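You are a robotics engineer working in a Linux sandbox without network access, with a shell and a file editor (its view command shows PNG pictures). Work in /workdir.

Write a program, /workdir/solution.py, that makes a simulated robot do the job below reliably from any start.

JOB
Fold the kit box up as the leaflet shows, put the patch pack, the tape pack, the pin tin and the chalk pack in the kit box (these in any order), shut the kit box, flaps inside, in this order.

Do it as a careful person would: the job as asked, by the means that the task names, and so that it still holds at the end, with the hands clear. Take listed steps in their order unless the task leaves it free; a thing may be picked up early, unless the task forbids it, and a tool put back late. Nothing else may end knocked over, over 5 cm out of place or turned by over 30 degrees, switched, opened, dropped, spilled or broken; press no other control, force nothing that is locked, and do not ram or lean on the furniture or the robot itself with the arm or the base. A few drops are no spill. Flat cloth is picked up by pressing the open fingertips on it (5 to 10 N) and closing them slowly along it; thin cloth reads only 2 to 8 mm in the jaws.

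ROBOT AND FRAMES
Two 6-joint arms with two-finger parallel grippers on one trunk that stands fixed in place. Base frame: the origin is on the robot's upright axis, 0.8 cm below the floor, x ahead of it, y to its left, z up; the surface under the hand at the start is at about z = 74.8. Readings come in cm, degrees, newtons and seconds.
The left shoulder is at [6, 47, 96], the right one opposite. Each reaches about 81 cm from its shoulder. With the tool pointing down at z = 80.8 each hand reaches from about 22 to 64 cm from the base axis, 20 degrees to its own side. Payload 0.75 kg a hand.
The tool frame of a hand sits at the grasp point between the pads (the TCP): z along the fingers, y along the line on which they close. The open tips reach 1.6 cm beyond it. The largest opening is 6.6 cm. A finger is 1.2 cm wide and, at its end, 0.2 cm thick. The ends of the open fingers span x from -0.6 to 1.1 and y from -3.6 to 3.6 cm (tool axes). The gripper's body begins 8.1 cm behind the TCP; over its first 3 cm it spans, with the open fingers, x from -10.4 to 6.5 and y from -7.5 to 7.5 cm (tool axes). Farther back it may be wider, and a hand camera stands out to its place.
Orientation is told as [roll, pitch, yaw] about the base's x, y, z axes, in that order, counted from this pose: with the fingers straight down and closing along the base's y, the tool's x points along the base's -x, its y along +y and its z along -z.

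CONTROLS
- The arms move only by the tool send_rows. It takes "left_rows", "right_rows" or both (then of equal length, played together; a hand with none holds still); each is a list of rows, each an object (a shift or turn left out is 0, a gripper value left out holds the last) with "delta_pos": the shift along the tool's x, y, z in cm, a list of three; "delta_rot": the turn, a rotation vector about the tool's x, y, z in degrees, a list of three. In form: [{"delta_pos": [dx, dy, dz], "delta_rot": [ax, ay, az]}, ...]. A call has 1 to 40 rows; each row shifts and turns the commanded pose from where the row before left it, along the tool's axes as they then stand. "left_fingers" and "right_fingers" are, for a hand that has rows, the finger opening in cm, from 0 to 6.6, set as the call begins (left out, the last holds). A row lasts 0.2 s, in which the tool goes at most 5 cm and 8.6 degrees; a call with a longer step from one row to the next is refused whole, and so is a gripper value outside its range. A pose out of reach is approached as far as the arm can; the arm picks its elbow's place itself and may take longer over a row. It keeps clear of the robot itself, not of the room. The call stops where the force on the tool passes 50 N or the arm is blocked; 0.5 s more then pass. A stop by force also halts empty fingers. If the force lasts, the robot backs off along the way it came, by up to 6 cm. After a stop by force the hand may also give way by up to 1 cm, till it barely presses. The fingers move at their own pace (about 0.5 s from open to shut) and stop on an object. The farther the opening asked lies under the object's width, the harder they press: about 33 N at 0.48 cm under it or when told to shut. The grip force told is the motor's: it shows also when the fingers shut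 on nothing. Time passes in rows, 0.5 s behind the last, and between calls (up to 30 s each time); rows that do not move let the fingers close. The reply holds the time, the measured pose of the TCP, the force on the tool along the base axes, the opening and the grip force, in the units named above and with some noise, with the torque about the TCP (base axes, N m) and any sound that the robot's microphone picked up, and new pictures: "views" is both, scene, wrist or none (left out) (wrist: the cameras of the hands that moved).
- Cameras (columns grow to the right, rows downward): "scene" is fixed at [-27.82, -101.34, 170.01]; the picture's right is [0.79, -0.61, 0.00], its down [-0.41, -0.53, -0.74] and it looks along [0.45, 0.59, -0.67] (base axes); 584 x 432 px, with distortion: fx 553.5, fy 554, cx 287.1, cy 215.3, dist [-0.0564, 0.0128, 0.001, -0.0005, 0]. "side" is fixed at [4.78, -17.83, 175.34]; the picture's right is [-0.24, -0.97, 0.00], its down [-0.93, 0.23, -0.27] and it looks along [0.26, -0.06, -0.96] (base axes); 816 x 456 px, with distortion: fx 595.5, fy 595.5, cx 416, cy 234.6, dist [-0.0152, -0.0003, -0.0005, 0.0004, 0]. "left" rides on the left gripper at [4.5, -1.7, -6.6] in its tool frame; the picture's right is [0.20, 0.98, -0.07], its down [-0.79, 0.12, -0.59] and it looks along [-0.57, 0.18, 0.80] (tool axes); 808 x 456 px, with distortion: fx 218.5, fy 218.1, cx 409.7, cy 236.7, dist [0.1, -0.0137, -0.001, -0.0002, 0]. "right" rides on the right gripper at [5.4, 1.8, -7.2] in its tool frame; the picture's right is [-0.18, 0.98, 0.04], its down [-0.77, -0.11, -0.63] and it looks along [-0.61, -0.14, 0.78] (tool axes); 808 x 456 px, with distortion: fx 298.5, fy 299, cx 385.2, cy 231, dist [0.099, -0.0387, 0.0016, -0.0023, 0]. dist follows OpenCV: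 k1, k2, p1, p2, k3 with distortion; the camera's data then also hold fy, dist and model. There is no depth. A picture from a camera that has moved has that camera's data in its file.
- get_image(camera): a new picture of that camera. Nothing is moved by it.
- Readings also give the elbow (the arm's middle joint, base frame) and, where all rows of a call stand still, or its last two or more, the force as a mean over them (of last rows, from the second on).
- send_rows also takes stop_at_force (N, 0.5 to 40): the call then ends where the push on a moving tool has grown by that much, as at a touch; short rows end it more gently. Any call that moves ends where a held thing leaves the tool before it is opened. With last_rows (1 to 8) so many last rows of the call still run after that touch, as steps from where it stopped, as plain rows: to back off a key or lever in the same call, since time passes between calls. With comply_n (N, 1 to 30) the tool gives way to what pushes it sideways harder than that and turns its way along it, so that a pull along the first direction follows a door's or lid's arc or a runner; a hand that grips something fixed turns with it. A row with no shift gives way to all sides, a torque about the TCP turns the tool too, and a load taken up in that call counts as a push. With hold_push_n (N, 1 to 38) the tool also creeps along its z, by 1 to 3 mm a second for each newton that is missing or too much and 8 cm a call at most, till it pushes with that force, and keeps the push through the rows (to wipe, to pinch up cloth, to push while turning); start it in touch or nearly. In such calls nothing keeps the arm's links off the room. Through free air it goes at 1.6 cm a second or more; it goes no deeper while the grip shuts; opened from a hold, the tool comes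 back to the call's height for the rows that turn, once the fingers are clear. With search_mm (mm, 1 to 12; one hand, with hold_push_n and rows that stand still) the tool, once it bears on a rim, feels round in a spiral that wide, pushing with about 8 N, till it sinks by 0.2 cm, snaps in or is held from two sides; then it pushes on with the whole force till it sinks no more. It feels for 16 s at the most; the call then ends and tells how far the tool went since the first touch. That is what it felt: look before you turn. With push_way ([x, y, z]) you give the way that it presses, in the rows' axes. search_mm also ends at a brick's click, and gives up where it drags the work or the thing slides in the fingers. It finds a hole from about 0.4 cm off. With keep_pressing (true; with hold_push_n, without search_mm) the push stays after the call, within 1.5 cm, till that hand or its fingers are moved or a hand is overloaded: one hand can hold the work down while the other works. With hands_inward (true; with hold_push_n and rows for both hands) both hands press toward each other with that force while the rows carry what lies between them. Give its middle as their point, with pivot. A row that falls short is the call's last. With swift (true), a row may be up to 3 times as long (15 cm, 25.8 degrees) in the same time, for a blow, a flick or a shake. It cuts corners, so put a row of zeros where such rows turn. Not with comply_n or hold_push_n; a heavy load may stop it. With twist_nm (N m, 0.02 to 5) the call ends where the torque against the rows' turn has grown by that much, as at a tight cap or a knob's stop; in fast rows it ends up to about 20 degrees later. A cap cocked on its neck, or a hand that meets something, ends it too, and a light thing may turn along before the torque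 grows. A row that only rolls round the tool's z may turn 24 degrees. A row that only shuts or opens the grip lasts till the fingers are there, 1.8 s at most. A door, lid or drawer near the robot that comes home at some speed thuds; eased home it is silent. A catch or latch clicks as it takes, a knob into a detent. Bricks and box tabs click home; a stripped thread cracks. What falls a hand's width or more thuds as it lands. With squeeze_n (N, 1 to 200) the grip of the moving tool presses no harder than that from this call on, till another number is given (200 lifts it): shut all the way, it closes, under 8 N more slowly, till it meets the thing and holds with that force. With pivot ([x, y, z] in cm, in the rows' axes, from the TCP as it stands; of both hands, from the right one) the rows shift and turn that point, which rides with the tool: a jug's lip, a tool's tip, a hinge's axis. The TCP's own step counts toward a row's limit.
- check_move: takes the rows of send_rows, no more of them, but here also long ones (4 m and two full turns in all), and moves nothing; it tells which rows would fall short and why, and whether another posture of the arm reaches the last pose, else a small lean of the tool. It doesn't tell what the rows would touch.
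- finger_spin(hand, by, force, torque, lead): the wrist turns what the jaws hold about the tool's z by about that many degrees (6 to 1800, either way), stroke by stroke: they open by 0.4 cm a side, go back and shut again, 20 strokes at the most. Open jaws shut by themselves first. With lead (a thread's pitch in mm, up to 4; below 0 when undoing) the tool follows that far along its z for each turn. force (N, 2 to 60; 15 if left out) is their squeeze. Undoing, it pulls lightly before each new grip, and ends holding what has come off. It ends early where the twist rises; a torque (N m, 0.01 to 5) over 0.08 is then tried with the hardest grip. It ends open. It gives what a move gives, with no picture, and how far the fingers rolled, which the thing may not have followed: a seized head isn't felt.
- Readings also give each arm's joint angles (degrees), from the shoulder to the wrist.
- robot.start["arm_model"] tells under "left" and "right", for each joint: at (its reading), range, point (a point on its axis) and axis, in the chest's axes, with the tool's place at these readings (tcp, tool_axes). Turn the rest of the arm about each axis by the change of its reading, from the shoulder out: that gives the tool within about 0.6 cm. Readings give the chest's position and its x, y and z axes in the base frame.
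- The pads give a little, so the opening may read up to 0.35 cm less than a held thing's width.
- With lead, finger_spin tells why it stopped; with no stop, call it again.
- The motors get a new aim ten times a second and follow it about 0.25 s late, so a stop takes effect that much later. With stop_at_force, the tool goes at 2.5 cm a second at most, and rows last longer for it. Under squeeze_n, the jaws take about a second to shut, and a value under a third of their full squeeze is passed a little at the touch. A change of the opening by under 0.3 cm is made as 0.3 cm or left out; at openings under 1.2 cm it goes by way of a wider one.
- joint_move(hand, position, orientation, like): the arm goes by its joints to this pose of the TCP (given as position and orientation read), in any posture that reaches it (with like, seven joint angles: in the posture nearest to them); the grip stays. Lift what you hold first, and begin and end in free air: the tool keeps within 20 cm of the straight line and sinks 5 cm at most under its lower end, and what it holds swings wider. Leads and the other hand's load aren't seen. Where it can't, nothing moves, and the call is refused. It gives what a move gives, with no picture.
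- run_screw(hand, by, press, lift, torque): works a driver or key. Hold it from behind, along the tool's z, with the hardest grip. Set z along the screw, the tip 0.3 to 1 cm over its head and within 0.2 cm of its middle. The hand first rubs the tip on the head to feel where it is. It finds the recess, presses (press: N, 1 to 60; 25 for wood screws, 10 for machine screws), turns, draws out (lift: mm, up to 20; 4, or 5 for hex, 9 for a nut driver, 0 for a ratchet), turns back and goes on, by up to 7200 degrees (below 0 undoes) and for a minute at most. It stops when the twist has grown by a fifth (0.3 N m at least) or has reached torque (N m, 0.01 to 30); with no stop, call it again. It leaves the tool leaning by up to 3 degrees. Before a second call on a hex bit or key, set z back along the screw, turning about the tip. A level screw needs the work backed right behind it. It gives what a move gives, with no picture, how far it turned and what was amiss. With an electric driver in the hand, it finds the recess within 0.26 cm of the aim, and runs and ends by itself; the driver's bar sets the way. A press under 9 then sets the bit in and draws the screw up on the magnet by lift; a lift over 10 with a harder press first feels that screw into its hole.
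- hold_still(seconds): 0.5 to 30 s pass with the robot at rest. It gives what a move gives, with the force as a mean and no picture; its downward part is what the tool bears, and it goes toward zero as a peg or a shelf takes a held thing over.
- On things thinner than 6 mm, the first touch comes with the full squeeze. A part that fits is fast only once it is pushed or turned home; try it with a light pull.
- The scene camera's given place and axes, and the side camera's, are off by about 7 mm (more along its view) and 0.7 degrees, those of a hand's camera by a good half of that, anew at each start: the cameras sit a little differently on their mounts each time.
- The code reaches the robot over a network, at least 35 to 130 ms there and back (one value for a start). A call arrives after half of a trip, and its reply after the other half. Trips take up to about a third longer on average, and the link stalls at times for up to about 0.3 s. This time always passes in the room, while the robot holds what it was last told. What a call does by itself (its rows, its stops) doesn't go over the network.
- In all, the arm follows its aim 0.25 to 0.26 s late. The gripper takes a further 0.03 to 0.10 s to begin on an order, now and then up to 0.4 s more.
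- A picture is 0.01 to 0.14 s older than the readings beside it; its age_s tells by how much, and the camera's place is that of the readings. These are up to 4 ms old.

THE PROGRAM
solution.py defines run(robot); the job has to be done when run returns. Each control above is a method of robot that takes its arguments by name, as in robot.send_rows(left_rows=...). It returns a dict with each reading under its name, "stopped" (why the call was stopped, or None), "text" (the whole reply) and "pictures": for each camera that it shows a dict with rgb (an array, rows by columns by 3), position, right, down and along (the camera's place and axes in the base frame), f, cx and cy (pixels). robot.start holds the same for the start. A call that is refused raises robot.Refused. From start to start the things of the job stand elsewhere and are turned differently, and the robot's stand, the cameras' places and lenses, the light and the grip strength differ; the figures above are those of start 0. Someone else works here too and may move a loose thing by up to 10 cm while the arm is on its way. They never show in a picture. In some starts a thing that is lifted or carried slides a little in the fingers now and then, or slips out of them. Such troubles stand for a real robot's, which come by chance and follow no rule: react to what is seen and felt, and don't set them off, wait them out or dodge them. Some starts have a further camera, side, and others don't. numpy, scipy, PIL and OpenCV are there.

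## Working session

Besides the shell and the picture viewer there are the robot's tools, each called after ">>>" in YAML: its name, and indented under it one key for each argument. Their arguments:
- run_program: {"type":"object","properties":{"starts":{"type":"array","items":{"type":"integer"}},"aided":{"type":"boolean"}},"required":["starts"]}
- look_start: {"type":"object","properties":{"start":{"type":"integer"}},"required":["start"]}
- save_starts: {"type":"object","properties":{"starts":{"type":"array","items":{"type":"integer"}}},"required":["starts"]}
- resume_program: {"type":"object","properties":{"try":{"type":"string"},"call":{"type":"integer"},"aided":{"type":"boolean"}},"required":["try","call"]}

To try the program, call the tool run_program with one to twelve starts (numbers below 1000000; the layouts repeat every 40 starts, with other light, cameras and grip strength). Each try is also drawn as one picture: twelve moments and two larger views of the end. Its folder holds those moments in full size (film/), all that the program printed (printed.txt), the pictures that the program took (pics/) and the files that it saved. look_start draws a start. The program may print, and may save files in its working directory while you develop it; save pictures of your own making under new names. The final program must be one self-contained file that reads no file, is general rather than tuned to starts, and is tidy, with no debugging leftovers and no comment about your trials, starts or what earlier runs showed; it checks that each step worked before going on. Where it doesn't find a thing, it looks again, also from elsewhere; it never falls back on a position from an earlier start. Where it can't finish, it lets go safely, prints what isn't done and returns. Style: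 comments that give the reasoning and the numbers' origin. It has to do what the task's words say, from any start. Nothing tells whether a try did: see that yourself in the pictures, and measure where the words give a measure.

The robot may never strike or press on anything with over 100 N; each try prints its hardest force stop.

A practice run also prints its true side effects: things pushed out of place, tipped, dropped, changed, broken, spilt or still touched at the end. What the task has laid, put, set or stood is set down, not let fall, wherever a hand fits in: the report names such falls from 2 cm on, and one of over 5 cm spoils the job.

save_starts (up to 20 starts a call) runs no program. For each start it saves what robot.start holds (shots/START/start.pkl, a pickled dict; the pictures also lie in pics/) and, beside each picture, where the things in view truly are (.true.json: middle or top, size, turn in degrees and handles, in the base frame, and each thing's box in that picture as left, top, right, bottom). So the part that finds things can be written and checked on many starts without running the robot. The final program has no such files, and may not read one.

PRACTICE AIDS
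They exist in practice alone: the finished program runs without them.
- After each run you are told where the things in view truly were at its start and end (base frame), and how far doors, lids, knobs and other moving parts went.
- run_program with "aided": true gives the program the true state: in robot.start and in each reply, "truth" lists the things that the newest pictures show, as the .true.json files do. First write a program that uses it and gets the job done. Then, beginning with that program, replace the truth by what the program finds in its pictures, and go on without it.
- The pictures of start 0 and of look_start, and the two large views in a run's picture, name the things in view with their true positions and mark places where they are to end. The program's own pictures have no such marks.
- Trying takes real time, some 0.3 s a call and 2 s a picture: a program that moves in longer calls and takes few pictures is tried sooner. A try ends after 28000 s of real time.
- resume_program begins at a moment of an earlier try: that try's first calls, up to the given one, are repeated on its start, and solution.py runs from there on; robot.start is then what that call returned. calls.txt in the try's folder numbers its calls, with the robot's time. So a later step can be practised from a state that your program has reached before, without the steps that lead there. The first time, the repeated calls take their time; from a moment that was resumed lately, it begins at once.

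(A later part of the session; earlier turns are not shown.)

```bash
cd /workdir; cat src/p1.py
```

```text
"""Fold the kit box, pack the four things and shut the lid with its flaps inside.

Lengths are in cm, angles in degrees (joint vectors in radians), forces in N.
A pose is (point, axes); a hand's point lies midway between its fingertips.

The box frame has its origin on the table under the middle of the floor panel,
Y towards the front wall and X towards the side wall that is farther from the robot.

Three properties of the card shape every step:
  * A crease keeps about 0.6 of the largest angle it was held at, so a panel that
    has to stand upright is bent to about 150 degrees first.
  * Card edges stick on the fingers (friction about 1.3), so a finger follows the
    arc of the panel that it moves and is never meant to slide on it.
  * The blank slides under a fraction of a newton, so a finger always holds it down.
"""
from collections import namedtuple
from functools import cached_property
from itertools import combinations, product

import cv2
import numpy as np
from scipy import ndimage
from scipy.spatial import cKDTree
from scipy.spatial.distance import cdist
from scipy.spatial.transform import Rotation

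HANDS = ("left", "right")
EX, EY, UP = np.eye(3)
OPEN = 6.6


class Setback(Exception):
    """A step did not go as it should; it can be tried again after a new look."""


class OutOfReach(Setback):
    """An arm cannot get where it should; the same way would fail again."""


class Undone(Exception):
    """The card has sprung back, so that the step before has to be done again."""


# ---------------------------------------------------------------- geometry

def cos(degrees):
    return np.cos(np.radians(degrees))


def sin(degrees):
    return np.sin(np.radians(degrees))


def norm(v):
    return np.linalg.norm(v, axis=-1)


def unit(v):
    v = np.asarray(v, float)
    return v / (norm(v)[..., None] + 1e-12)


def other(hand):
    return HANDS[hand == "left"]


def about(index, radians):
    """Rotation matrices about the x, y or z axis (index 0, 1, 2), for any array of angles."""
    i, j = (index + 1) % 3, (index + 2) % 3
    R = np.zeros(np.shape(radians) + (3, 3))
    R[..., index, index] = 1
    R[..., i, i] = R[..., j, j] = np.cos(radians)
    R[..., j, i] = np.sin(radians)
    R[..., i, j] = -R[..., j, i]
    return R


def turn(axis, degrees):
    return cv2.Rodrigues(np.radians(degrees) * np.asarray(axis, float))[0]


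def frame(z, y):
    """Tool axes with the fingers along z, closing as nearly as possible along y."""
    z = unit(z)
    y = unit(y - z * np.dot(y, z))
    return np.column_stack([np.cross(y, z), y, z])


def turn_between(a, b):
    """Rotation vector from pose a to pose b, in a's axes and in degrees."""
    return np.degrees(Rotation.from_matrix(a[1].T @ b[1]).as_rotvec())


def blend(a, b, t):
    return a[0] + (b[0] - a[0]) * t, a[1] @ turn(turn_between(a, b), t)


def steps_between(a, b, shift, degrees):
    return max(1, int(np.ceil(max(norm(b[0] - a[0]) / shift, norm(turn_between(a, b)) / degrees))))


def shifted(pose, by):
    return pose[0] + by, pose[1]


def wrapped(degrees, period=360):
    return (degrees + period / 2) % period - period / 2


# ---------------------------------------------------------------- the arms

# Link geometry, as robot.start["arm_model"] gives it.
SHOULDER = {"left": np.array([6.0, 47.0, 96.0]), "right": np.array([6.0, -47.0, 96.0])}
UPPER_ARM, FOREARM, WRIST_TO_TIP, TCP_TO_TIP = 30.585, 30.0, 21.63, 1.65
UPPER_ARM_CRANK = np.radians(11.23)
FLANGE = np.array([[0, 0, 1.0], [0, 1, 0], [-1, 0, 0]])
POINTING_DOWN = np.diag([-1.0, 1.0, -1.0])
READING_SIGN = {"left": np.array([-1, 1, 1, -1, 1, -1]), "right": np.ones(6)}

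# Working range of the joints: a little inside their limits, the hand 20 cm or more from its shoulder,
# and the wrist bent by 12 degrees or more, since its two rolls swing wildly when it is straight.
JOINT_LOW = np.array([-100, -95, 5, -110, 12, -172])
JOINT_HIGH = np.array([100, 68, 152, 110, 123, 172])

# How far each joint trails its command, identified from commanded against read angles:
# degrees per N m of outer load, degrees per N m of own weight, and the friction band.
JOINT_GIVE = np.array([0.8, 0.15, 0.12, 0.85, 0.32, 3.5])
JOINT_SAG = np.array([0, -0.152, -0.114, -0.75, -0.3, 0])
JOINT_BAND = np.array([0.1, 0.166, 0.38, 0.18, 0.23, 0.2])
JOINT_BAND_PER_LOAD = np.array([0, 0.094, 0, 0, 0, 0])

# Spheres (x, y, z, radius; tool axes, from the fingertips) that cover the gripper's body:
# finger rail, bracket on the -x side, camera on the +x side, motor and wrist.
BODY = np.array([
    (0, 5.5, -11.5, 2.2), (0, -5.5, -11.5, 2.2), (0, 2.2, -12, 2.7), (0, -2.2, -12, 2.7),
    (-8.7, 0, -13.3, 2.9), (-5, 0, -14, 2.3), (5, 1.4, -8.8, 1.5), (5, -1.4, -8.8, 1.5),
    (3, 0, -11.5, 2.0), (0, 0, -16.5, 3.2), (0, 0, -21.6, 3.6)])


def hand_spheres(opening):
    """BODY followed by spheres along the two tapered fingers."""
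    fingers = [(0, side * (opening / 2 + out), z, radius) for side in (1, -1)
               for out, z, radius in ((0.9, -8, 1.9), (0.7, -5, 1.7), (0.3, -2, 0.9))]
    return np.vstack([BODY, fingers])


def carried_by(pose, points):
    """Points given in the axes of a pose (or of an array of poses), in the outer frame."""
    return pose[0][..., None, :] + points[..., :3] @ np.swapaxes(pose[1], -1, -2)


def chain(hand, q):
    """The hand's pose, and a point on each joint's axis with that axis."""
    waist = about(2, q[0])
    elbow = SHOULDER[hand] + (waist @ about(1, q[1] + UPPER_ARM_CRANK))[:, 2] * UPPER_ARM
    forearm = waist @ about(1, q[1] + q[2] - np.pi / 2)
    wrist = elbow + forearm[:, 0] * FOREARM
    rolled = forearm @ about(0, q[3])
    axes = rolled @ about(1, q[4]) @ about(0, q[5]) @ FLANGE
    points = np.array([SHOULDER[hand], SHOULDER[hand], elbow, wrist, wrist, wrist])
    lines = np.array([UP, waist[:, 1], waist[:, 1], forearm[:, 0], rolled[:, 1], axes[:, 2]])
    return (wrist + axes[:, 2] * WRIST_TO_TIP, axes), points, lines


def forward(hand, q):
    return chain(hand, q)[0]


def inverse(hand, pose):
    """Joint angles for a pose (or an array of poses), and the room left in cm.

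    The room is negative out of reach; 4 degrees to a joint's limit count as 1 cm.
    """
    point, axes = pose
    wrist = point - axes[..., 2] * WRIST_TO_TIP - SHOULDER[hand]
    out, span = norm(wrist[..., :2]), norm(wrist)
    waist = np.arctan2(wrist[..., 1], wrist[..., 0])
    corner = (UPPER_ARM ** 2 + span ** 2 - FOREARM ** 2) / (2 * UPPER_ARM * span)
    lean = np.arctan2(out, wrist[..., 2]) - np.arccos(np.clip(corner, -1, 1))
    dip = np.arctan2(UPPER_ARM * np.cos(lean) - wrist[..., 2], out - UPPER_ARM * np.sin(lean))
    M = about(1, -dip) @ about(2, -waist) @ axes @ FLANGE.T
    shoulder = lean - UPPER_ARM_CRANK
    q = np.stack([waist, shoulder, dip - shoulder + np.pi / 2,
                  np.arctan2(M[..., 1, 0], -M[..., 2, 0]), np.arccos(np.clip(M[..., 0, 0], -1, 1)),
                  np.arctan2(M[..., 0, 1], M[..., 0, 2])], axis=-1)
    to_limits = np.minimum(np.degrees(q) - JOINT_LOW, JOINT_HIGH - np.degrees(q)).min(axis=-1)
    return q, np.minimum(to_limits / 4, UPPER_ARM + FOREARM - 0.6 - span)


def weight_torques(pose, points, lines):
    """Torque (N m) of the arm's own weight about each joint, from three lumped masses."""
    lumps = ((1, 0.8, 0.3 * points[1] + 0.7 * points[2]),
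             (2, 0.75, 0.4 * points[2] + 0.6 * points[3]),
             (5, 0.75, points[3] + pose[1] @ [-1, 0, 8]))
    torques = np.zeros(6)
    for last, mass, centre in lumps:
        torques[:last + 1] += force_torques(centre, -UP * mass * 9.81, points, lines)[:last + 1]
    return torques


def force_torques(at, force, points, lines):
    return np.sum(np.cross((at - points) / 100, force) * lines, axis=1)


def read_pose(reply, hand):
    axes = Rotation.from_euler("xyz", reply[hand + "_orientation"], degrees=True).as_matrix()
    axes = axes @ POINTING_DOWN
    return reply[hand + "_position"] + axes[:, 2] * TCP_TO_TIP, axes


def tool_centre(pose):
    return shifted(pose, -pose[1][:, 2] * TCP_TO_TIP)


class Arm:
    """One arm's calibration, and the command that makes its soft joints end up at their aim."""

    def __init__(self, hand, reply):
        self.hand = hand
        self.offset = np.zeros(6)            # true joint angles minus read ones
        self.mount = camera_mount(reply, hand)
        self.mat_colours = []                # the mat as this arm's camera has shown it so far
        self.sent = read_pose(reply, hand)   # the pose that the robot was last told
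        self.q = inverse(hand, self.sent)[0]  # the joint readings aimed at
        self.way = np.zeros(6)               # direction in which each joint last moved
        self.trim = np.zeros(6)              # degrees added after a look at the readings
        self.force = np.zeros(3)             # force that the fingertips are to exert
        self.shut = False                    # whether the fingers were last told to shut

    def pose(self):
        return forward(self.hand, self.q + self.offset)

    def solve(self, pose):
        q, room = inverse(self.hand, pose)
        if room < -0.5:
            raise OutOfReach(f"a pose is out of the {self.hand} hand's reach")
        return q - self.offset

    def command_for(self, q):
        """Aim at q and return the pose to send: q plus sag, friction band and load."""
        change = np.degrees(q - self.q)
        self.q = q
        if not self.force[2]:   # on the table, a jump across the band would change the push by 15 N
            self.way = np.clip(self.way + change / 0.1, -1, 1)
        self.trim *= np.exp(-np.abs(change).max() / 15)
        pose, points, lines = chain(self.hand, q)
        weight = weight_torques(pose, points, lines)
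        lag = (JOINT_SAG * weight + self.way * (JOINT_BAND + JOINT_BAND_PER_LOAD * np.abs(weight))
               + JOINT_GIVE * force_torques(pose[0], self.force, points, lines) + self.trim)
        return forward(self.hand, q + np.radians(lag))


class Drive:
    """Moves both hands through true poses, and keeps the latest readings."""

    def __init__(self, robot):
        self.robot = robot
        self.reply = robot.start
        self.arms = {hand: Arm(hand, robot.start) for hand in HANDS}
        self.clicks = 0

    def aim(self, hand):
        return self.arms[hand].pose()

    def joints(self, hand):
        return inverse(hand, read_pose(self.reply, hand))[0]

    def at(self, hand):
        return forward(hand, self.joints(hand) + self.arms[hand].offset)

    def opening(self, hand):
        return self.reply[hand + "_opening"]

    def push(self, hand):
        return self.reply[hand + "_wrist_force"][2]

    def held_up(self, hand):
        return self.at(hand)[0][2] - self.aim(hand)[0][2]

    def take(self, reply):
        self.reply = reply
        self.clicks += sum(line.count("click") for line in reply["text"].split("\n")
                           if line.startswith("heard"))

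    def wait(self, seconds):
        self.take(self.robot.hold_still(seconds=seconds))

    def play(self, tracks, **options):
        """Run joint tracks of equal length, cut into rows of legal size and calls of 40."""
        rows = {hand: [] for hand in tracks}
        for hand, arm in self.arms.items():
            arm.shut = options.get(hand + "_fingers", not arm.shut) == 0
        for qs in zip(*tracks.values()):
            legs = {hand: (self.arms[hand].sent, self.arms[hand].command_for(q))
                    for hand, q in zip(tracks, qs)}
            count = max(steps_between(a, b, 4.5, 8.4) for a, b in legs.values())
            for hand, (a, b) in legs.items():
                poses = [tool_centre(blend(a, b, i / count)) for i in range(count + 1)]
                rows[hand] += [{"delta_pos": (p[1].T @ (n[0] - p[0])).tolist(),
                                "delta_rot": turn_between(p, n).tolist()}
                               for p, n in zip(poses, poses[1:])]
                self.arms[hand].sent = b
        for first in range(0, max(map(len, rows.values())), 40):
            part = {hand + "_rows": rows[hand][first:first + 40] for hand in tracks}
            self.take(self.robot.send_rows(**part, **options))
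            if self.reply["stopped"]:
                return self.after_stop(tracks, options)
            if "out of reach" in self.reply["text"]:   # the robot has dropped the rows that were left
                for hand in tracks:
                    self.start_from_readings(hand)
                    self.resend(hand)
                raise OutOfReach("a move fell short")

    def after_stop(self, tracks, options):
        """The robot takes card between half-open jaws for a held thing; then the move just goes on."""
        aims = {hand: (arm.q, arm.force) for hand, arm in self.arms.items()}
        for hand in HANDS:
            self.start_from_readings(hand)
        why = self.reply["stopped"]
        if "left the tool" not in why or any(self.arms[hand].shut for hand in HANDS if hand + " hand" in why):
            raise Setback(f"the move was {why}")
        leader = next(iter(tracks))
        left = len(tracks[leader]) - norm(tracks[leader] - self.joints(leader)).argmin()
        for hand, (_, force) in aims.items():
            self.arms[hand].force = force
        self.play({hand: tracks.get(hand, [aims[hand][0]] * left)[-left:] for hand in HANDS}, **options)

    def start_from_readings(self, hand):
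        """After a stop the robot holds the pose that it has got to."""
        arm = self.arms[hand]
        arm.force, arm.way, arm.trim = np.zeros(3), np.zeros(6), np.zeros(6)
        arm.q = self.joints(hand)
        arm.sent = arm.command_for(arm.q)

    def move_both(self, paths, step=2.5, degrees=6.5, still=0, **options):
        """Go straight through lists of poses, at most step cm and so many degrees a row."""
        paths = {hand: [self.aim(hand)] + path for hand, path in paths.items()}
        tracks = {hand: [] for hand in paths}
        for legs in zip(*(zip(path, path[1:]) for path in paths.values())):
            count = max(steps_between(a, b, step, degrees) for a, b in legs)
            for hand, (a, b) in zip(paths, legs):
                tracks[hand] += [self.arms[hand].solve(blend(a, b, (i + 1) / count))
                                 for i in range(count)]
        self.play({hand: track + track[-1:] * still for hand, track in tracks.items()}, **options)

    def move(self, hand, *poses, fingers=None, **options):
        if fingers is not None:
            options[hand + "_fingers"] = float(np.clip(fingers, 0, OPEN))
        self.move_both({hand: list(poses) or [self.aim(hand)]}, **options)

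    def rise(self, hand, height, **options):
        """Take the load off the fingertips, then go straight up as far as the arm reaches."""
        self.arms[hand].force = np.zeros(3)
        poses = [shifted(self.aim(hand), UP * h) for h in np.linspace(0, height, 5)]
        self.move(hand, *[p for p in poses if inverse(hand, p)[1] > -0.5], step=4, **options)

    def settle(self, hand, most=1.2):
        """Read what the lag model has missed, so that the next move makes up for it."""
        arm = self.arms[hand]
        miss = norm(self.at(hand)[0] - arm.pose()[0])
        if miss > most:
            raise Setback(f"the {hand} hand is held {miss:.1f} cm off its aim")
        arm.trim += 0.7 * np.degrees(arm.q - self.joints(hand))

    def keep_push(self, hand, newtons):
        """Correct the downward push of the next move by what the last reading lacks."""
        force = self.arms[hand].force
        force[2] = np.clip(force[2] - 0.7 * (newtons - self.push(hand)), -2 * newtons, 0)

    def press(self, hand, pose, newtons):
        """From just above a surface: line up, touch down and bear on it."""
        self.move(hand, shifted(pose, UP * 0.7))
        self.settle(hand)
        self.move(hand, pose, step=0.35)
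        self.arms[hand].force = -UP * 0.7 * newtons
        for _ in range(4):
            self.move(hand)
            if self.push(hand) > 0.85 * newtons:
                return
            self.keep_push(hand, newtons)
        if self.push(hand) < 0.5 * newtons:
            raise Setback(f"the {hand} hand found nothing to press on")

    def resend(self, hand):
        """Rows are relative, so tell the robot the absolute pose again whenever it is safe."""
        arm = self.arms[hand]
        point, axes = tool_centre(arm.sent)
        angles = Rotation.from_matrix(axes @ POINTING_DOWN).as_euler("xyz", degrees=True)
        posture = np.insert(np.degrees(arm.q) * READING_SIGN[hand], 2, 0)
        try:
            self.take(self.robot.joint_move(
                hand=hand, position=point.tolist(), orientation=angles.tolist(), like=posture.tolist()))
        except self.robot.Refused:
            pass
        if norm(self.at(hand)[0] - arm.pose()[0]) > 2.5:
            self.start_from_readings(hand)
            raise Setback(f"the {hand} hand did not get where it was sent")
```

```bash
cd /workdir; cat src/p4.py
```

```text
# ---------------------------------------------------------------- finding the box

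def contours(view, box, among=slice(None)):
    """The edge samples at which a panel ends for this camera, their outward ways, and the eye."""
    numbers = np.arange(len(EDGE_POINT))[among]
    points, normals, faces = (part[among] for part in folded_edges(box.angles))
    eye = box.to_box(view.pose()[0])
    rays = unit(points - eye)
    outward = unit(np.cross(np.cross(normals, faces), rays))
    outward *= np.sign(np.sum(outward * (normals + faces), axis=1))[:, None]
    keep = np.sum(normals * rays, axis=1) * np.sum(faces * rays, axis=1) < 0
    return numbers[keep], points[keep], outward[keep], eye


def silhouette(view, box, among=slice(None)):
    """Those of the contours that have no card beside them."""
    numbers, points, outward, eye = contours(view, box, among)
    keep = np.isinf(first_card_hit(box.angles, eye, points + 0.55 * outward))
    return numbers[keep], points[keep], outward[keep]


def outline_contrast(view, pose, points, outward, width):
    """How much warmer the picture is just inside an outline than outside, for each box pose."""
    inside, outside = (view.pixels(carried_by(pose, points + outward * way)) for way in (-width, width))
    fall = sample(view.marks["warmth"], inside) - sample(view.marks["warmth"], outside)
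    return (sample(view.clear, inside) * sample(view.clear, outside) * np.clip(fall, -0.2, 0.5)).sum(axis=-1)


def search_place(views, box, reach, degrees, unsure=()):
    """Move the box to the place within reach that suits the pictures best, coarse to fine.

    Panels that hang on one of the `unsure` creases have no say.
    """
    sure = np.flatnonzero(np.array([not hangs_on(name, unsure) for name in PANELS])[EDGE_PANEL])
    while reach > 0.5:
        shifts = np.linspace(-reach, reach, 15)
        changes = np.array(list(product(shifts, shifts, np.linspace(-degrees, degrees, 17))))
        poses, among = place_pose(box.place + changes, box.table), sure[::3 if reach > 3 else 1]
        scores = sum(outline_contrast(view, poses, *silhouette(view, box, among)[1:], max(reach / 8, 0.25))
                     for view in views)
        box.place = box.place + changes[np.argmax(scores - norm(changes / (reach, reach, degrees)))]
        reach, degrees = reach / 4, degrees / 4


def agreement(view, box):
    """Evidence for the box's shape: contours that show count for it, those that do not count against it.

    In front of other card, a contour shows only as a change of brightness.
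    """
    _, points, outward, eye = contours(view, box)
    behind = (first_card_hit(box.angles, eye, points + 0.4 * outward) - 1) * norm(points - eye)
    across = points[:, None] + outward[:, None] * np.linspace(-0.3, 0.3, 5)[:, None]
    pixels = view.pixels(carried_by(box.pose(), across))
    warmth, shade = sample(view.marks["warmth"], pixels), sample(view.marks["shade"], pixels)
    change = np.minimum(np.ptp(shade, axis=1), 0.4)
    evidence = np.where(np.isinf(behind), np.clip(warmth[:, 0] - warmth[:, -1], change / 2, 0.4), change)
    on_mat = sample(np.uint8(view.marks["mat"]), pixels)[:, 0]
    telling = (behind > 0.7) & sample(view.clear, pixels).all(axis=1)
    # Rims that line up, as those of a panel seen edge-on do, share the one contour that shows.
    sights = np.hstack([unit(points - eye) * norm(eye), 0.4 * outward])[telling]
    crowding = np.maximum(0, 1 - cdist(sights, sights) / 0.7).sum(axis=1)
    return np.sum((evidence - 0.18 - 0.2 * on_mat)[telling] / crowding)


def match_edges(view, box, reach):
    """Across the expected outline, find the steepest fall of warmth within `reach` degrees."""
    numbers, points, outward = silhouette(view, box)
    expected = view.pixels(carried_by(box.pose(), points))
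    rim = np.cross(outward, points - box.to_box(view.pose()[0]))
    across = unit(view.pixels(carried_by(box.pose(), points + unit(rim) * 0.05)) - expected)[:, ::-1] * (-1, 1)
    pixels = np.radians(reach) * view.focal[0]
    steps = np.arange(-round(pixels) - 1.5, round(pixels) + 1.6, 0.5)
    lines = expected[:, None] + across[:, None] * steps[:, None]
    profile = sample(view.marks["warmth"], lines)
    fall = (profile[:, :-4] - profile[:, 4:]) * sample(view.clear, lines)[:, 2:-2]
    best = (fall * (1 - 0.4 * (steps[2:-2] / pixels) ** 2))[:, 1:-1].argmax(axis=1)
    before, peak, after = (fall[np.arange(len(best)), best + i] for i in range(3))
    found = steps[best + 3] + 0.25 * np.clip((before - after) / np.minimum(before - 2 * peak + after, -1e-6), -2, 2)
    good = (peak > 0.12) & (np.minimum(before, after) > 0) & (np.abs(found) < pixels - 0.3)
    return numbers[good], (expected + across * found[:, None])[good], across[good]


def fit_edges(views, box, apply, spread, reaches):
    """Adjust some unknowns, of the given prior spread, till the model's outline lies on the seen one.

    Returns the share of the outline in view that then has an edge within 1.5 pixels.
    """
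    x = np.zeros(len(spread))

    def misses(values):
        apply(values * spread)
        points = carried_by(box.pose(), folded_edges(box.angles)[0])
        return np.concatenate([np.sum((view.pixels(points[numbers]) - seen) * across, axis=1)
                               for view, (numbers, seen, across) in zip(views, matches)])

    for reach in reaches:
        matches = [match_edges(view, box, reach) for view in views]
        miss = misses(x)
        slopes = np.column_stack([(misses(x + step) - miss) / 0.01 for step in np.eye(len(x)) * 0.01])
        change, noise = np.zeros(len(x)), reach * 1.2   # pixels; wrong matches lie farther off
        for _ in range(4):
            weighted = slopes.T / (noise ** 2 + (miss + slopes @ change) ** 2) / 4
            change = -np.linalg.solve(weighted @ slopes + np.eye(len(x)), weighted @ miss + x)
        x += change
        miss = misses(x)
    in_view = sum(sample(view.clear, view.pixels(carried_by(box.pose(), silhouette(view, box)[1]))).sum()
                  for view in views)
    return np.sum(np.abs(miss) < 1.5) / max(in_view, 60)


def calibrate(views, box, arms):
    """The flat blank is the target for the joints' zero errors, the camera mounts and the table."""
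    place, table, before = box.place, box.table, [(arm, arm.offset, arm.mount) for arm in arms]

    def apply(x):
        box.place, box.table = place + x[:3], table + x[3]
        for (arm, offset, mount), values in zip(before, x[4:].reshape(-1, 12)):
            arm.offset = offset + np.radians(values[:6])
            arm.mount = mount[0] + values[6:9], turn(values[9:], 1) @ mount[1]

    # The spreads follow the robot's data sheet: wrist errors of a few degrees, mounts 4 mm off.
    per_arm = [1.2, 0.6, 0.6, 2.5, 2.5, 2.5] + [0.3] * 3 + [0.4] * 3
    return fit_edges(views, box, apply, np.array([3, 3, 6, 1] + per_arm * len(before)),
                     (7, 6, 5, 4, 3, 2, 1.3, 0.8, 0.6))


def outline_score(views, box, width=0.25):
    return sum(outline_contrast(view, box.pose(), *silhouette(view, box)[1:], width) for view in views)


def seems_moved(view, box):
    """Whether a view shows the box clearly better at some other place than at the known one."""
    here, score = box.place, outline_score([view], box, 0.6)
    outline = view.pixels(carried_by(box.pose(), silhouette(view, box)[1]))
    if score > 0.22 * sample(view.clear, outline).sum():
        return False
    search_place([view], box, 12, 30)
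    better = outline_score([view], box, 0.6) > 2 * score + 12 and norm((box.place - here) * (1, 1, 0.2)) > 1.5
    box.place = here
    return better


def refit(views, box, creases=()):
    """Fit the box's place and some creases that are roughly known; returns the share that fits."""
    place, angles = box.place, dict(box.angles)

    def apply(x):
        box.place = place + x[:3]
        box.angles.update({name: angles[name] + change for name, change in zip(creases, x[3:])})

    return fit_edges(views, box, apply, np.array([0.7, 0.7, 2] + [3] * len(creases)), (3, 2, 1.3, 0.8, 0.6))


def track(views, box, scans, reach):
    """Find the box's place, then the best of each scan's combinations of angles, and refit them all."""
    creases = [name for scan in scans for name in scan]
    creases += [name for name in PANELS if hangs_on(name, ["back"]) and box.angles[name] > 15 and name not in creases]
    search_place(views, box, reach, 3 + 3 * reach, [name for scan in scans for name in scan if np.ptp(scan[name]) > 45])
    for scan in scans:
        scores, expected = {}, np.array([box.angles[name] for name in scan])
        for angles in product(*scan.values()):   # a hidden panel keeps the angle that is expected
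            box.angles.update(zip(scan, angles))
            scores[angles] = sum(agreement(view, box) for view in views) - 0.03 * np.abs(angles - expected).sum()
        box.angles.update(zip(scan, max(scores, key=scores.get)))
    return refit(views, box, creases)


# ---------------------------------------------------------------- finding the things, mapping the table

# Usual length and width; each varies by some percent. All four are about 2 cm high.
SIZES = {"patch pack": (5.5, 5.5), "tape pack": (7.8, 3.9), "chalk pack": (5.2, 3.8), "pin tin": (4.7, 4.7)}
TIN_LABEL = 0.72   # diameter of the label over that of the tin
MAP_LOW, MAP_HIGH = np.array([0, -85]), np.array([90, 65])


class Thing(namedtuple("Thing", "middle heading length width")):
    """A pack or the tin as it lies: the middle of its underside, and the way of its length."""

    @property
    def radius(self):
        return np.hypot(self.length, self.width) / 2

    def cloud(self):
        local = np.array(list(product(np.linspace(-0.5, 0.5, 8), np.linspace(-0.5, 0.5, 6), (0.2, 1.8))))
        return carried_by((self.middle, turn(UP, self.heading)), local * (self.length, self.width, 1))


def map_grid(cell, height):
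    x, y = np.meshgrid(*(np.arange(low, high, cell) for low, high in zip(MAP_LOW, MAP_HIGH)), indexing="ij")
    return np.dstack([x, y, np.full_like(x, height, float)])


def votes(views, names, cell, heights):
    """For each mark and map cell, the share of the views that show it there at all heights.

    Steep views count most. Where no view reaches, the share is 0.
    """
    grids = [np.float32(map_grid(cell, height)) for height in heights]
    marked, seen = dict.fromkeys(names, 0.0), 0.03
    for view in views:
        pixels = [np.float32(view.pixels(grid)) for grid in grids]
        sight = np.float32(view.pose()[0]) - grids[0]
        weight = (sight[..., 2] / norm(sight)) ** 4 * np.all([sample(view.clear, p) for p in pixels], axis=0)
        seen = seen + weight
        for name in names:
            marked[name] += weight * np.all([sample(np.uint8(view.marks[name]), p) for p in pixels], axis=0)
    return {name: marked[name] / seen for name in names}


def blobs(mask, cell):
    """Map points of each blob in a mask, and of each pair of them: a label parts a pack in two."""
    labels, _ = ndimage.label(ndimage.binary_opening(ndimage.binary_closing(mask)))
    parts = [np.float32(MAP_LOW + (np.argwhere(labels[window] == number) + [w.start for w in window]) * cell)
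             for number, window in enumerate(ndimage.find_objects(labels), start=1)]
    parts = [part for part in parts if len(part) * cell ** 2 > 1.5]
    return parts + [np.vstack(pair) for pair in combinations(parts, 2) if norm(pair[0][0] - pair[1][0]) < 9]


def find_things(views, expected, level, within, cell=0.2):
    """For each name in `expected`, the blob of its colour that is most like it and nearest.

    A spot belongs to a pack's footprint where its colour shows both near the bottom and
    at the top, which takes the side faces out of slanting views.
    """
    shares = votes(views, list(product(list(SIZES)[:3], (0, 1))), cell, [level + 1.8, level + 0.6])
    shares.update(votes(views, [("pin tin", 0), ("pin tin", 1), "mat"], cell, [level + 2.1]))
    circle = about(2, np.linspace(0, 2 * np.pi, 24, endpoint=False))[:, :2, 0]
    candidates, found = [], {}
    for name in expected:
        (length, width), tin = SIZES[name], name == "pin tin"
        for strict, points in [(s, blob) for s in (0, 1) for blob in blobs(shares[name, s] > 0.5, cell)]:
            middle, sides, heading = cv2.minAreaRect(points)
            filled = cv2.contourArea(cv2.convexHull(points)) / np.prod(sides)
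            long, short = (np.sort(sides)[::-1] + cell / 2) / (TIN_LABEL if tin else 1)
            thing = Thing(np.append(middle, level), heading + 90 * (sides[0] < sides[1]), long, short)
            away = norm(thing.middle - expected[name])
            # Round a pack there is the mat, and round the label the tin, which is just as green.
            ring = (middle + circle * (2.1 if tin else thing.radius + 0.7) - MAP_LOW) / cell
            not_green = 1 - ndimage.map_coordinates(shares["mat"], ring.T, order=1).mean()
            cost = (1.2 * (abs(np.log(long / length)) + abs(np.log(short / width))) + 0.05 * (1 - strict)
                    + 2 * abs(filled - (0.82 if tin else 0.93)) + away / 70 + not_green * (0.8 if tin else 0.2))
            if cost < 1 and away < within:
                candidates.append((cost, name, thing))
    for _, name, thing in sorted(candidates, key=lambda candidate: candidate[0]):
        if name not in found and all(norm(thing.middle - taken.middle) > 2.5 for taken in found.values()):
            found[name] = thing
    return found


def platform_gap(points):
    """Distance to the slab that carries the arms (x under 18, z 77 to 84, from check_move).

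    The robot keeps its command clear of it, and that of a pressing hand lies 2 cm below the hand.
    """
    ahead, off_level = points[..., 0] - 18.7, np.abs(points[..., 2] - 81.5) - 4.5
    return np.where((ahead > 0) & (off_level > 0), np.hypot(ahead, off_level), np.maximum(ahead, off_level))


class Room:
    """The table's outline, and the distance to whatever stands on it besides the job's things."""

    def __init__(self, views, box, things):
        self.table = box.table
        ground = map_grid(1, box.table)
        share = votes(views, ["mat"], 0.5, [box.table])["mat"]
        share = ndimage.minimum_filter(ndimage.median_filter(share, 3), 2)[::2, ::2]
        from_above = first_card_hit(box.angles, UP * 999, box.to_box(ground).reshape(-1, 3))
        taken = np.isfinite(from_above).reshape(share.shape)
        for points in [carried_by(box.pose(), card_cloud(box.angles))] + [t.cloud() for t in things]:
            taken |= cKDTree(points).query(ground)[0] < 1.7
        labels, _ = ndimage.label(ndimage.binary_opening((share > 0.5) | taken, iterations=2))
        open_mat = (labels == np.bincount(labels[taken]).argmax()) & ~taken

        # The table's edges and the leaflet's foot all run the same two ways.
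        slope = np.gradient(ndimage.gaussian_filter(np.maximum(share, taken), 1.5))
        telling = ~ndimage.binary_dilation(taken, iterations=3) & (ground[..., 0] > 22)
        self.axes = turn(UP, np.angle(np.sum(telling * (slope[0] + 1j * slope[1]) ** 4), deg=True) / 4)[:, :2]
        along = ground[open_mat] @ self.axes
        self.low, self.high = np.percentile(along, [0.2, 99.8], axis=0)

        blocked = (share < 0.35) & ~taken & (self.inside(ground) > 2.5) & (ground[..., 0] > 20)
        behind_things = ndimage.binary_dilation(taken, iterations=2)   # mat that they merely hide
        labels, count = ndimage.label(blocked & (~behind_things | ndimage.binary_opening(blocked, np.ones((3, 3)))))
        behind_box = box.to_world((np.zeros(3), np.eye(3)))[0] + self.axes[:, 0] * 30
        leaflet = np.bincount(labels[(labels > 0) & (norm(ground - behind_box) < 20)], minlength=1).argmax()
        solid = np.zeros(share.shape + (45,), bool)
        for number in range(1, count + 1):
            spot = labels == number
            if number == leaflet:   # 27 cm tall, leaning back by 36 degrees
                for z in range(28):
                    solid[..., z] |= ndimage.shift(spot, self.axes[:2, 0] * 0.7 * z, order=0)
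            else:                   # its height is not seen: take it for as tall as it is broad
                solid[spot, :min(round(1.2 * np.sqrt(spot.sum())), 13)] = True
        self.distance = np.float32(ndimage.distance_transform_edt(~solid) - ndimage.distance_transform_edt(solid))

    def inside(self, points):
        """How far points lie inside the table's edges."""
        along = points @ self.axes
        return np.minimum(along - self.low, self.high - along).min(axis=-1)

    def gap(self, points):
        cells = np.moveaxis(points - np.append(MAP_LOW, self.table), -1, 0)
        standing = ndimage.map_coordinates(self.distance, cells, order=1, mode="nearest") - 0.5
        return np.minimum(standing, platform_gap(points))
```

```bash
cd /workdir; cat dev/sb.sh dev/sm.sh dev/lg.sh; ls runs | tail -12; sh dev/sb.sh '092_start193' 40
```

```text
# sh dev/sb.sh RUNGLOB -> setbacks of each run with the look after
for r in /workdir/runs/$1; do echo == $(basename $r); awk '/^[a-z]/{step=$0} /^  [a-z]/ && !/moving the box|setting the/{print step ": " $0; f=1} f&&/look|find/{print; f=0}' $r/log.txt | sed 's/  */ /g; s/the move was stopped in//; s/(the readings.*//; s/; the commanded.*//; s/the force on the tool passed its limit//' | cut -c1-130 | head -${2:-14}; done
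# sh dev/sm.sh RUN ["from" ["to"]] -> log without the moves
sh /workdir/dev/lg.sh $1 "${2:- *[a-z]}" "${3:-zzz}" | grep -v -E '^[mw] [lr] \[' | sed 's/np.float64//g; s/array//g; s/folding up the //; s/turning in the //; s/ |$//; s/ | $//' | cut -c1-150
# sh dev/lg.sh RUN "from" "to"  -> compact log section
awk "/^$3/{if(p)exit} /^$2/{p=1} p" /workdir/runs/$1/log.txt | sed 's/^ *//; s/  */ /g; s/\[ /[/g; s/ \]/]/g; s/-0\.\([] ]\)/0\1/g; s/\.\([] ]\)/\1/g; s/\([^0-9]\)0\./\1./g' | cut -c1-170
091_start185
091_start193
092_start125
092_start136
092_start142
092_start156
092_start158
092_start160
092_start171
092_start185
092_start186
092_start193
== 092_start193
turning in the far back ear: the pin tin is not properly between the fingers
 [793] look 0.75 [ 40.7 -26.1 -10.1] d[0. 0. 0.2] fs=82(80) fbe=0(0) |
locking the front wall:  row 3 (right hand):  at 50 N 
 [1448] look 0.77 [37.8 -0. -9.3] d[-0.3 -0. -1.4] fr=52(51) ri=37(34) in=65(78) fs=81(81) ns=83(81) |
bringing the lid's wings inside: the box seems to have been moved
 [2333] look 0.65 [30.4 0.2 1.6] d[ 0.1 -0. -0.3] ba=43(40) li=2(5) tu=107(103) fw=66(63) nw=62(60) |
shutting the lid: a pose is out of the left hand's reach
 [2506] look 0.28 [ 36.3 -6.6 -41. ] d[0.6 1.9 0.8] ba=53(43) li=51(33) | fw=63 nw=60
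bringing the lid's wings inside: the box seems to have been moved
 [2622] look 0.73 [ 45.8 -1.8 -21.2] d[-0. 0. 0.5] ba=30(29) li=24(25) tu=101(104) fw=66(63) nw=61(60) |
shutting the lid: the box seems to have been moved
 [2782] look 0.53 [ 36.7 -6.6 -42.5] d[ 0. 1.3 -3.2] ba=84(85) li=68(68) | nbe=89
shutting the lid: a pose is out of the left hand's reach
 [2827] look 0.53 [ 36.7 -6.6 -42.4] d[-0. 0. 0.1] ba=86(87) li=69(68) |
shutting the lid: a pose is out of the left hand's reach
 [2872] look 0.49 [ 36.7 -6.7 -42.5] d[ 0.1 -0.1 -0.1] ba=88(88) li=67(68) |
shutting the lid: a pose is out of the left hand's reach
 [2918] look 0.50 [ 36.7 -6.6 -42.4] d[-0. 0.1 0.1] ba=88(89) li=69(68) |
shutting the lid: a pose is out of the left hand's reach
 [2965] look 0.65 [ 36.7 -6.6 -42.6] d[ 0. -0. -0.3] ba=88(89) li=67(66) |
shutting the lid: a pose is out of the left hand's reach
 [3021] look 0.65 [ 36.8 -6.7 -42.6] d[ 0. -0.1 0. ] ba=89(90) li=67(66) |
shutting the lid: a pose is out of the left hand's reach
 [3066] look 0.68 [ 36.8 -6.6 -42.4] d[0. 0.1 0.2] ba=89(90) li=65(65) |
```

```bash
cd /workdir; cat dev/hook.py | head -150; head -c 600 /tmp/o.py
```

```text
# ======== dev hook
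import pickle, time, zlib, base64, os, traceback
np.set_printoptions(precision=1, suppress=True, linewidth=200)
USE_TRUTH = globals().get('USE_TRUTH', False)
VERBOSE = globals().get('VERBOSE', ())
WARM = globals().get('WARM')
FINE = globals().get('FINE', ())
STOP_AFTER = globals().get('STOP_AFTER')
_print = print
def print(*a):
    with open('log.txt', 'a') as f: _print(*a, file=f)
    if str(a[0]).startswith(('Stopped', 'The ', 'sim ', 'Crash')): _print(*[str(x)[:420 if str(a[0]) == 'Crash' else 130] for x in a])
TN = {'front': 'front wall', 'rim': 'wall top', 'inner': 'inner wall', 'back': 'back wall', 'lid': 'lid', 'tuck': 'lid flap'}
for a, b in (('far', 'left'), ('near', 'right')):
    TN.update({a + ' side': b + ' side', a + ' front ear': b + ' front ear', a + ' back ear': b + ' back ear', a + ' wing': b + ' lid wing'})
def short(n): return ''.join(w[0] for w in n.split()) if ' ' in n else n[:2]
TRUTH, LOG, LAST = {}, {}, {}
def true_angles(): return {n: TRUTH['kit box ' + t]['now'] for n, t in TN.items() if 'kit box ' + t in TRUTH}
def dump(kind, data):
    for name in ['log.pkl'] + ['state.pkl'] * (kind == 'state'):
        with open(name, 'ab') as f: pickle.dump((kind, data), f)
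def packed_views(views):
    return [dict({k: v for k, v in w.__dict__.items() if k in ('q', 'focal', 'centre')}, arm=w.arm.hand, rgb=cv2.imencode('.png', w.rgb)[1], clear=cv2.imencode('.png', w.clear)[1]) for w in views]
def arms_state(job): return {h: (a.offset, a.mount, list(a.mat_colours)) for h, a in job.drive.arms.items()}
_take = Drive.take
def take(self, reply):
    _take(self, reply); TRUTH.update({t['name']: dict(t, t=reply['t']) for t in reply.get('truth') or []})
    for l in reply['text'].split('\n'):
        if l.startswith('heard'): print('   [%d] %s' % (reply['t'], l))
        if 'out of reach' in l: print('   [%d] %s' % (reply['t'], l[:600]), *[(h[0], np.degrees(self.joints(h)).round(), 'aim', np.degrees(self.arms[h].q).round()) for h in HANDS])
Drive.take = take
def peek(job):
    if 'truth' in job.drive.robot.start or TRUTH:
        for cam in [c for c in ('side', 'scene') if c in LOG.get('cams', ('scene',))][:2 if job.left_to_do and any(v in job.left_to_do[0].name for v in FINE) else 1]:
            r = job.drive.robot.get_image(camera=cam)
            TRUTH.update({t['name']: dict(t, t=job.drive.reply['t']) for t in r.get('truth') or []})
def changed():
    A = true_angles(); s = ' '.join('%s=%d' % (short(n), v) for n, v in A.items() if abs(v - LAST.get(n, 0)) > 2.5)
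    LAST.update({n: v for n, v in A.items() if abs(v - LAST.get(n, 0)) > 2.5}); return s
_move, _wait = Drive.move_both, Drive.wait
def report(d, tag, hands):
    job = LOG['job']
    if job.left_to_do and job.pilot.at_work:
        if any(v in job.left_to_do[0].name for v in VERBOSE): peek(job)
        B = job.box.pose()[1]
        print('     ', tag, *['%s %s e%s F%s w%.2f/%d t%.1f' % (h[0], job.box.to_box(d.at(h)[0]), (d.at(h)[0] - d.aim(h)[0]) @ B, np.round(np.array(d.reply[h + '_wrist_force']) @ B).astype(int), d.opening(h), d.reply[h + '_gripper_force'], np.degrees(np.arcsin(d.at(h)[1][2, 1]))) for h in hands], changed())
def move_both(self, paths, *a, **k):
    n = len(next(iter(paths.values()))); fine = LOG['job'].left_to_do and any(v in LOG['job'].left_to_do[0].name for v in FINE) and n < 9
    for part in [{h: p[i:i + 1] for h, p in paths.items()} for i in range(n)] if fine and n else [paths]:
        _move(self, part, *a, **k); LOG['hands'] = list(paths); report(self, 'm', paths)
def wait(self, s): _wait(self, s); report(self, 'w', LOG['hands'])
Drive.move_both, Drive.wait = move_both, wait
_track = track
def track(views, box, scans, reach):
    job = LOG['job']; before = (box.place.copy(), dict(box.angles), box.table); creases = [n for s in scans for n in s]
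    if reach < 3:
        peek(job)
        dump('look', dict(views=packed_views(views), arms=arms_state(job), before=before, creases=creases, truth=dict(TRUTH), t=job.drive.reply['t'], step=job.left_to_do[0].name if job.left_to_do else 'end', things={n: tuple(t) for n, t in job.scene.things.items()}))
    A = true_angles(); share = _track(views, box, scans, reach)
    fresh = lambda n: '' if TRUTH['kit box ' + TN[n]]['t'] > job.drive.reply['t'] - 12 else '?'
    print('   [%d] look%s %.2f %s d%s' % (job.drive.reply['t'], '' if reach < 3 else reach, share, box.place, box.place - before[0]), *['%s=%d%s' % (short(n), box.angles[n], '(%d%s)' % (A[n], fresh(n)) if n in A else '') for n in creases], '|', *[c for c in changed().split() if c.split('=')[0] not in map(short, creases)])
    return share
_find = Scene.find
def find(self, views, *a, **k):
    job = LOG['job']; before = {n: tuple(t) for n, t in self.things.items()}; r = _find(self, views, *a, **k)
    print('   find', a, k, r, *[(n[:2], t.middle[:2], round(t.heading), round(float(t.length), 1), round(float(t.width), 1), 'd', (t.middle - before[n][0])[:2] if n in before else None) for n, t in self.things.items() if a and n == a[0]])
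    if 1: dump('find', dict(args=(a, k), views=packed_views(views), arms=arms_state(job), before=(self.box.place.copy(), dict(self.box.angles), self.box.table), things=before, truth=dict(TRUTH), t=job.drive.reply['t']))
    return r
Scene.find = find
_cal = calibrate
def calibrate(*a):
    r = _cal(*a); print('   calibrate %.2f' % r); return r
_was = seems_moved
def seems_moved(view, box):
    job = LOG['job']; dump('near', dict(views=packed_views([view]), arms=arms_state(job), before=(box.place.copy(), dict(box.angles), box.table), truth=dict(TRUTH), t=job.drive.reply['t'], step=job.left_to_do[0].name))
    return _was(view, box)
def save_state(job):
    S = job.scene; room = dict(S.room.__dict__); room['distance'] = np.packbits(room['distance'] <= 0), room['distance'].shape
    dump('state', dict(t=job.drive.reply['t'], left=[x.name for x in job.left_to_do], name=job.left_to_do[0].name, arms={h: a.__dict__ for h, a in job.drive.arms.items()}, box=S.box.__dict__, things={n: tuple(t) for n, t in S.things.items()}, packed={n: tuple(t) for n, t in S.packed.items()}, room=room, cams=LOG['cams'], reply={k: v for k, v in job.drive.reply.items() if k not in ('pictures', 'truth')}))
def load_scene(S, W):
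    S.box.__dict__.update(W['box']); S.things = {n: Thing(*t) for n, t in W['things'].items()}
    S.packed = {n: Thing(*t) for n, t in W['packed'].items()}; S.room = Room.__new__(Room); S.room.__dict__.update(W['room']); bits, shape = S.room.distance; solid = np.unpackbits(bits)[:np.prod(shape)].reshape(shape) > 0
    S.room.distance = np.float32(ndimage.distance_transform_edt(~solid) - ndimage.distance_transform_edt(solid))
_carry = Job.carry_out
def carry_out(self, step):
    save_state(self); _carry(self, step)
    if STOP_AFTER and STOP_AFTER in step.name: self.left_to_do.pop(0); save_state(self); raise GeneratorExit('dev stop')
Job.carry_out = carry_out
_init = Job.__init__
def init(self, robot):
    LOG['job'] = self; LOG['cams'] = list(robot.start.get('pictures') or ())
    if not WARM or robot.start['t'] < 1: return _init(self, robot)
    W = min(pickle.loads(zlib.decompress(base64.b64decode(WARM))), key=lambda w: sum(norm(np.subtract(w['reply'][h + '_position'], robot.start[h + '_position'])) for h in HANDS)); LOG['cams'] = W['cams']
    Arm.__init__ = lambda s, hand, reply: s.__dict__.update({'shut': False, **W['arms'][hand]})
    _init(self, robot); self.drive.reply = W['reply']; load_scene(self.scene, W); self.left_to_do = STEPS[[s.name for s in STEPS].index(W['name']):] if type(W['left']) is int else [s for n in W['left'] for s in STEPS if s.name == n]
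    def survey(): self.planner = Planner(self.scene, self.left_to_do)
    self.survey = survey
Job.__init__ = init
_job_run = Job.run
def job_run(self):
    try: _job_run(self)
    except Setback: raise
    except Exception: print(traceback.format_exc()); print('Crash', traceback.format_exc()[-400:]); raise
Job.run = job_run
_run = run
def run(robot):
    t0 = time.time()
    try: _run(robot)
    except GeneratorExit as e: print(e)
    except Exception: print(traceback.format_exc()); print('Crash', traceback.format_exc()[-400:])
    print('sim %d real %d' % (LOG['job'].drive.reply['t'], time.time() - t0))
VERBOSE=("bringing","shutting","locking")
FINE=("bringing",)
```

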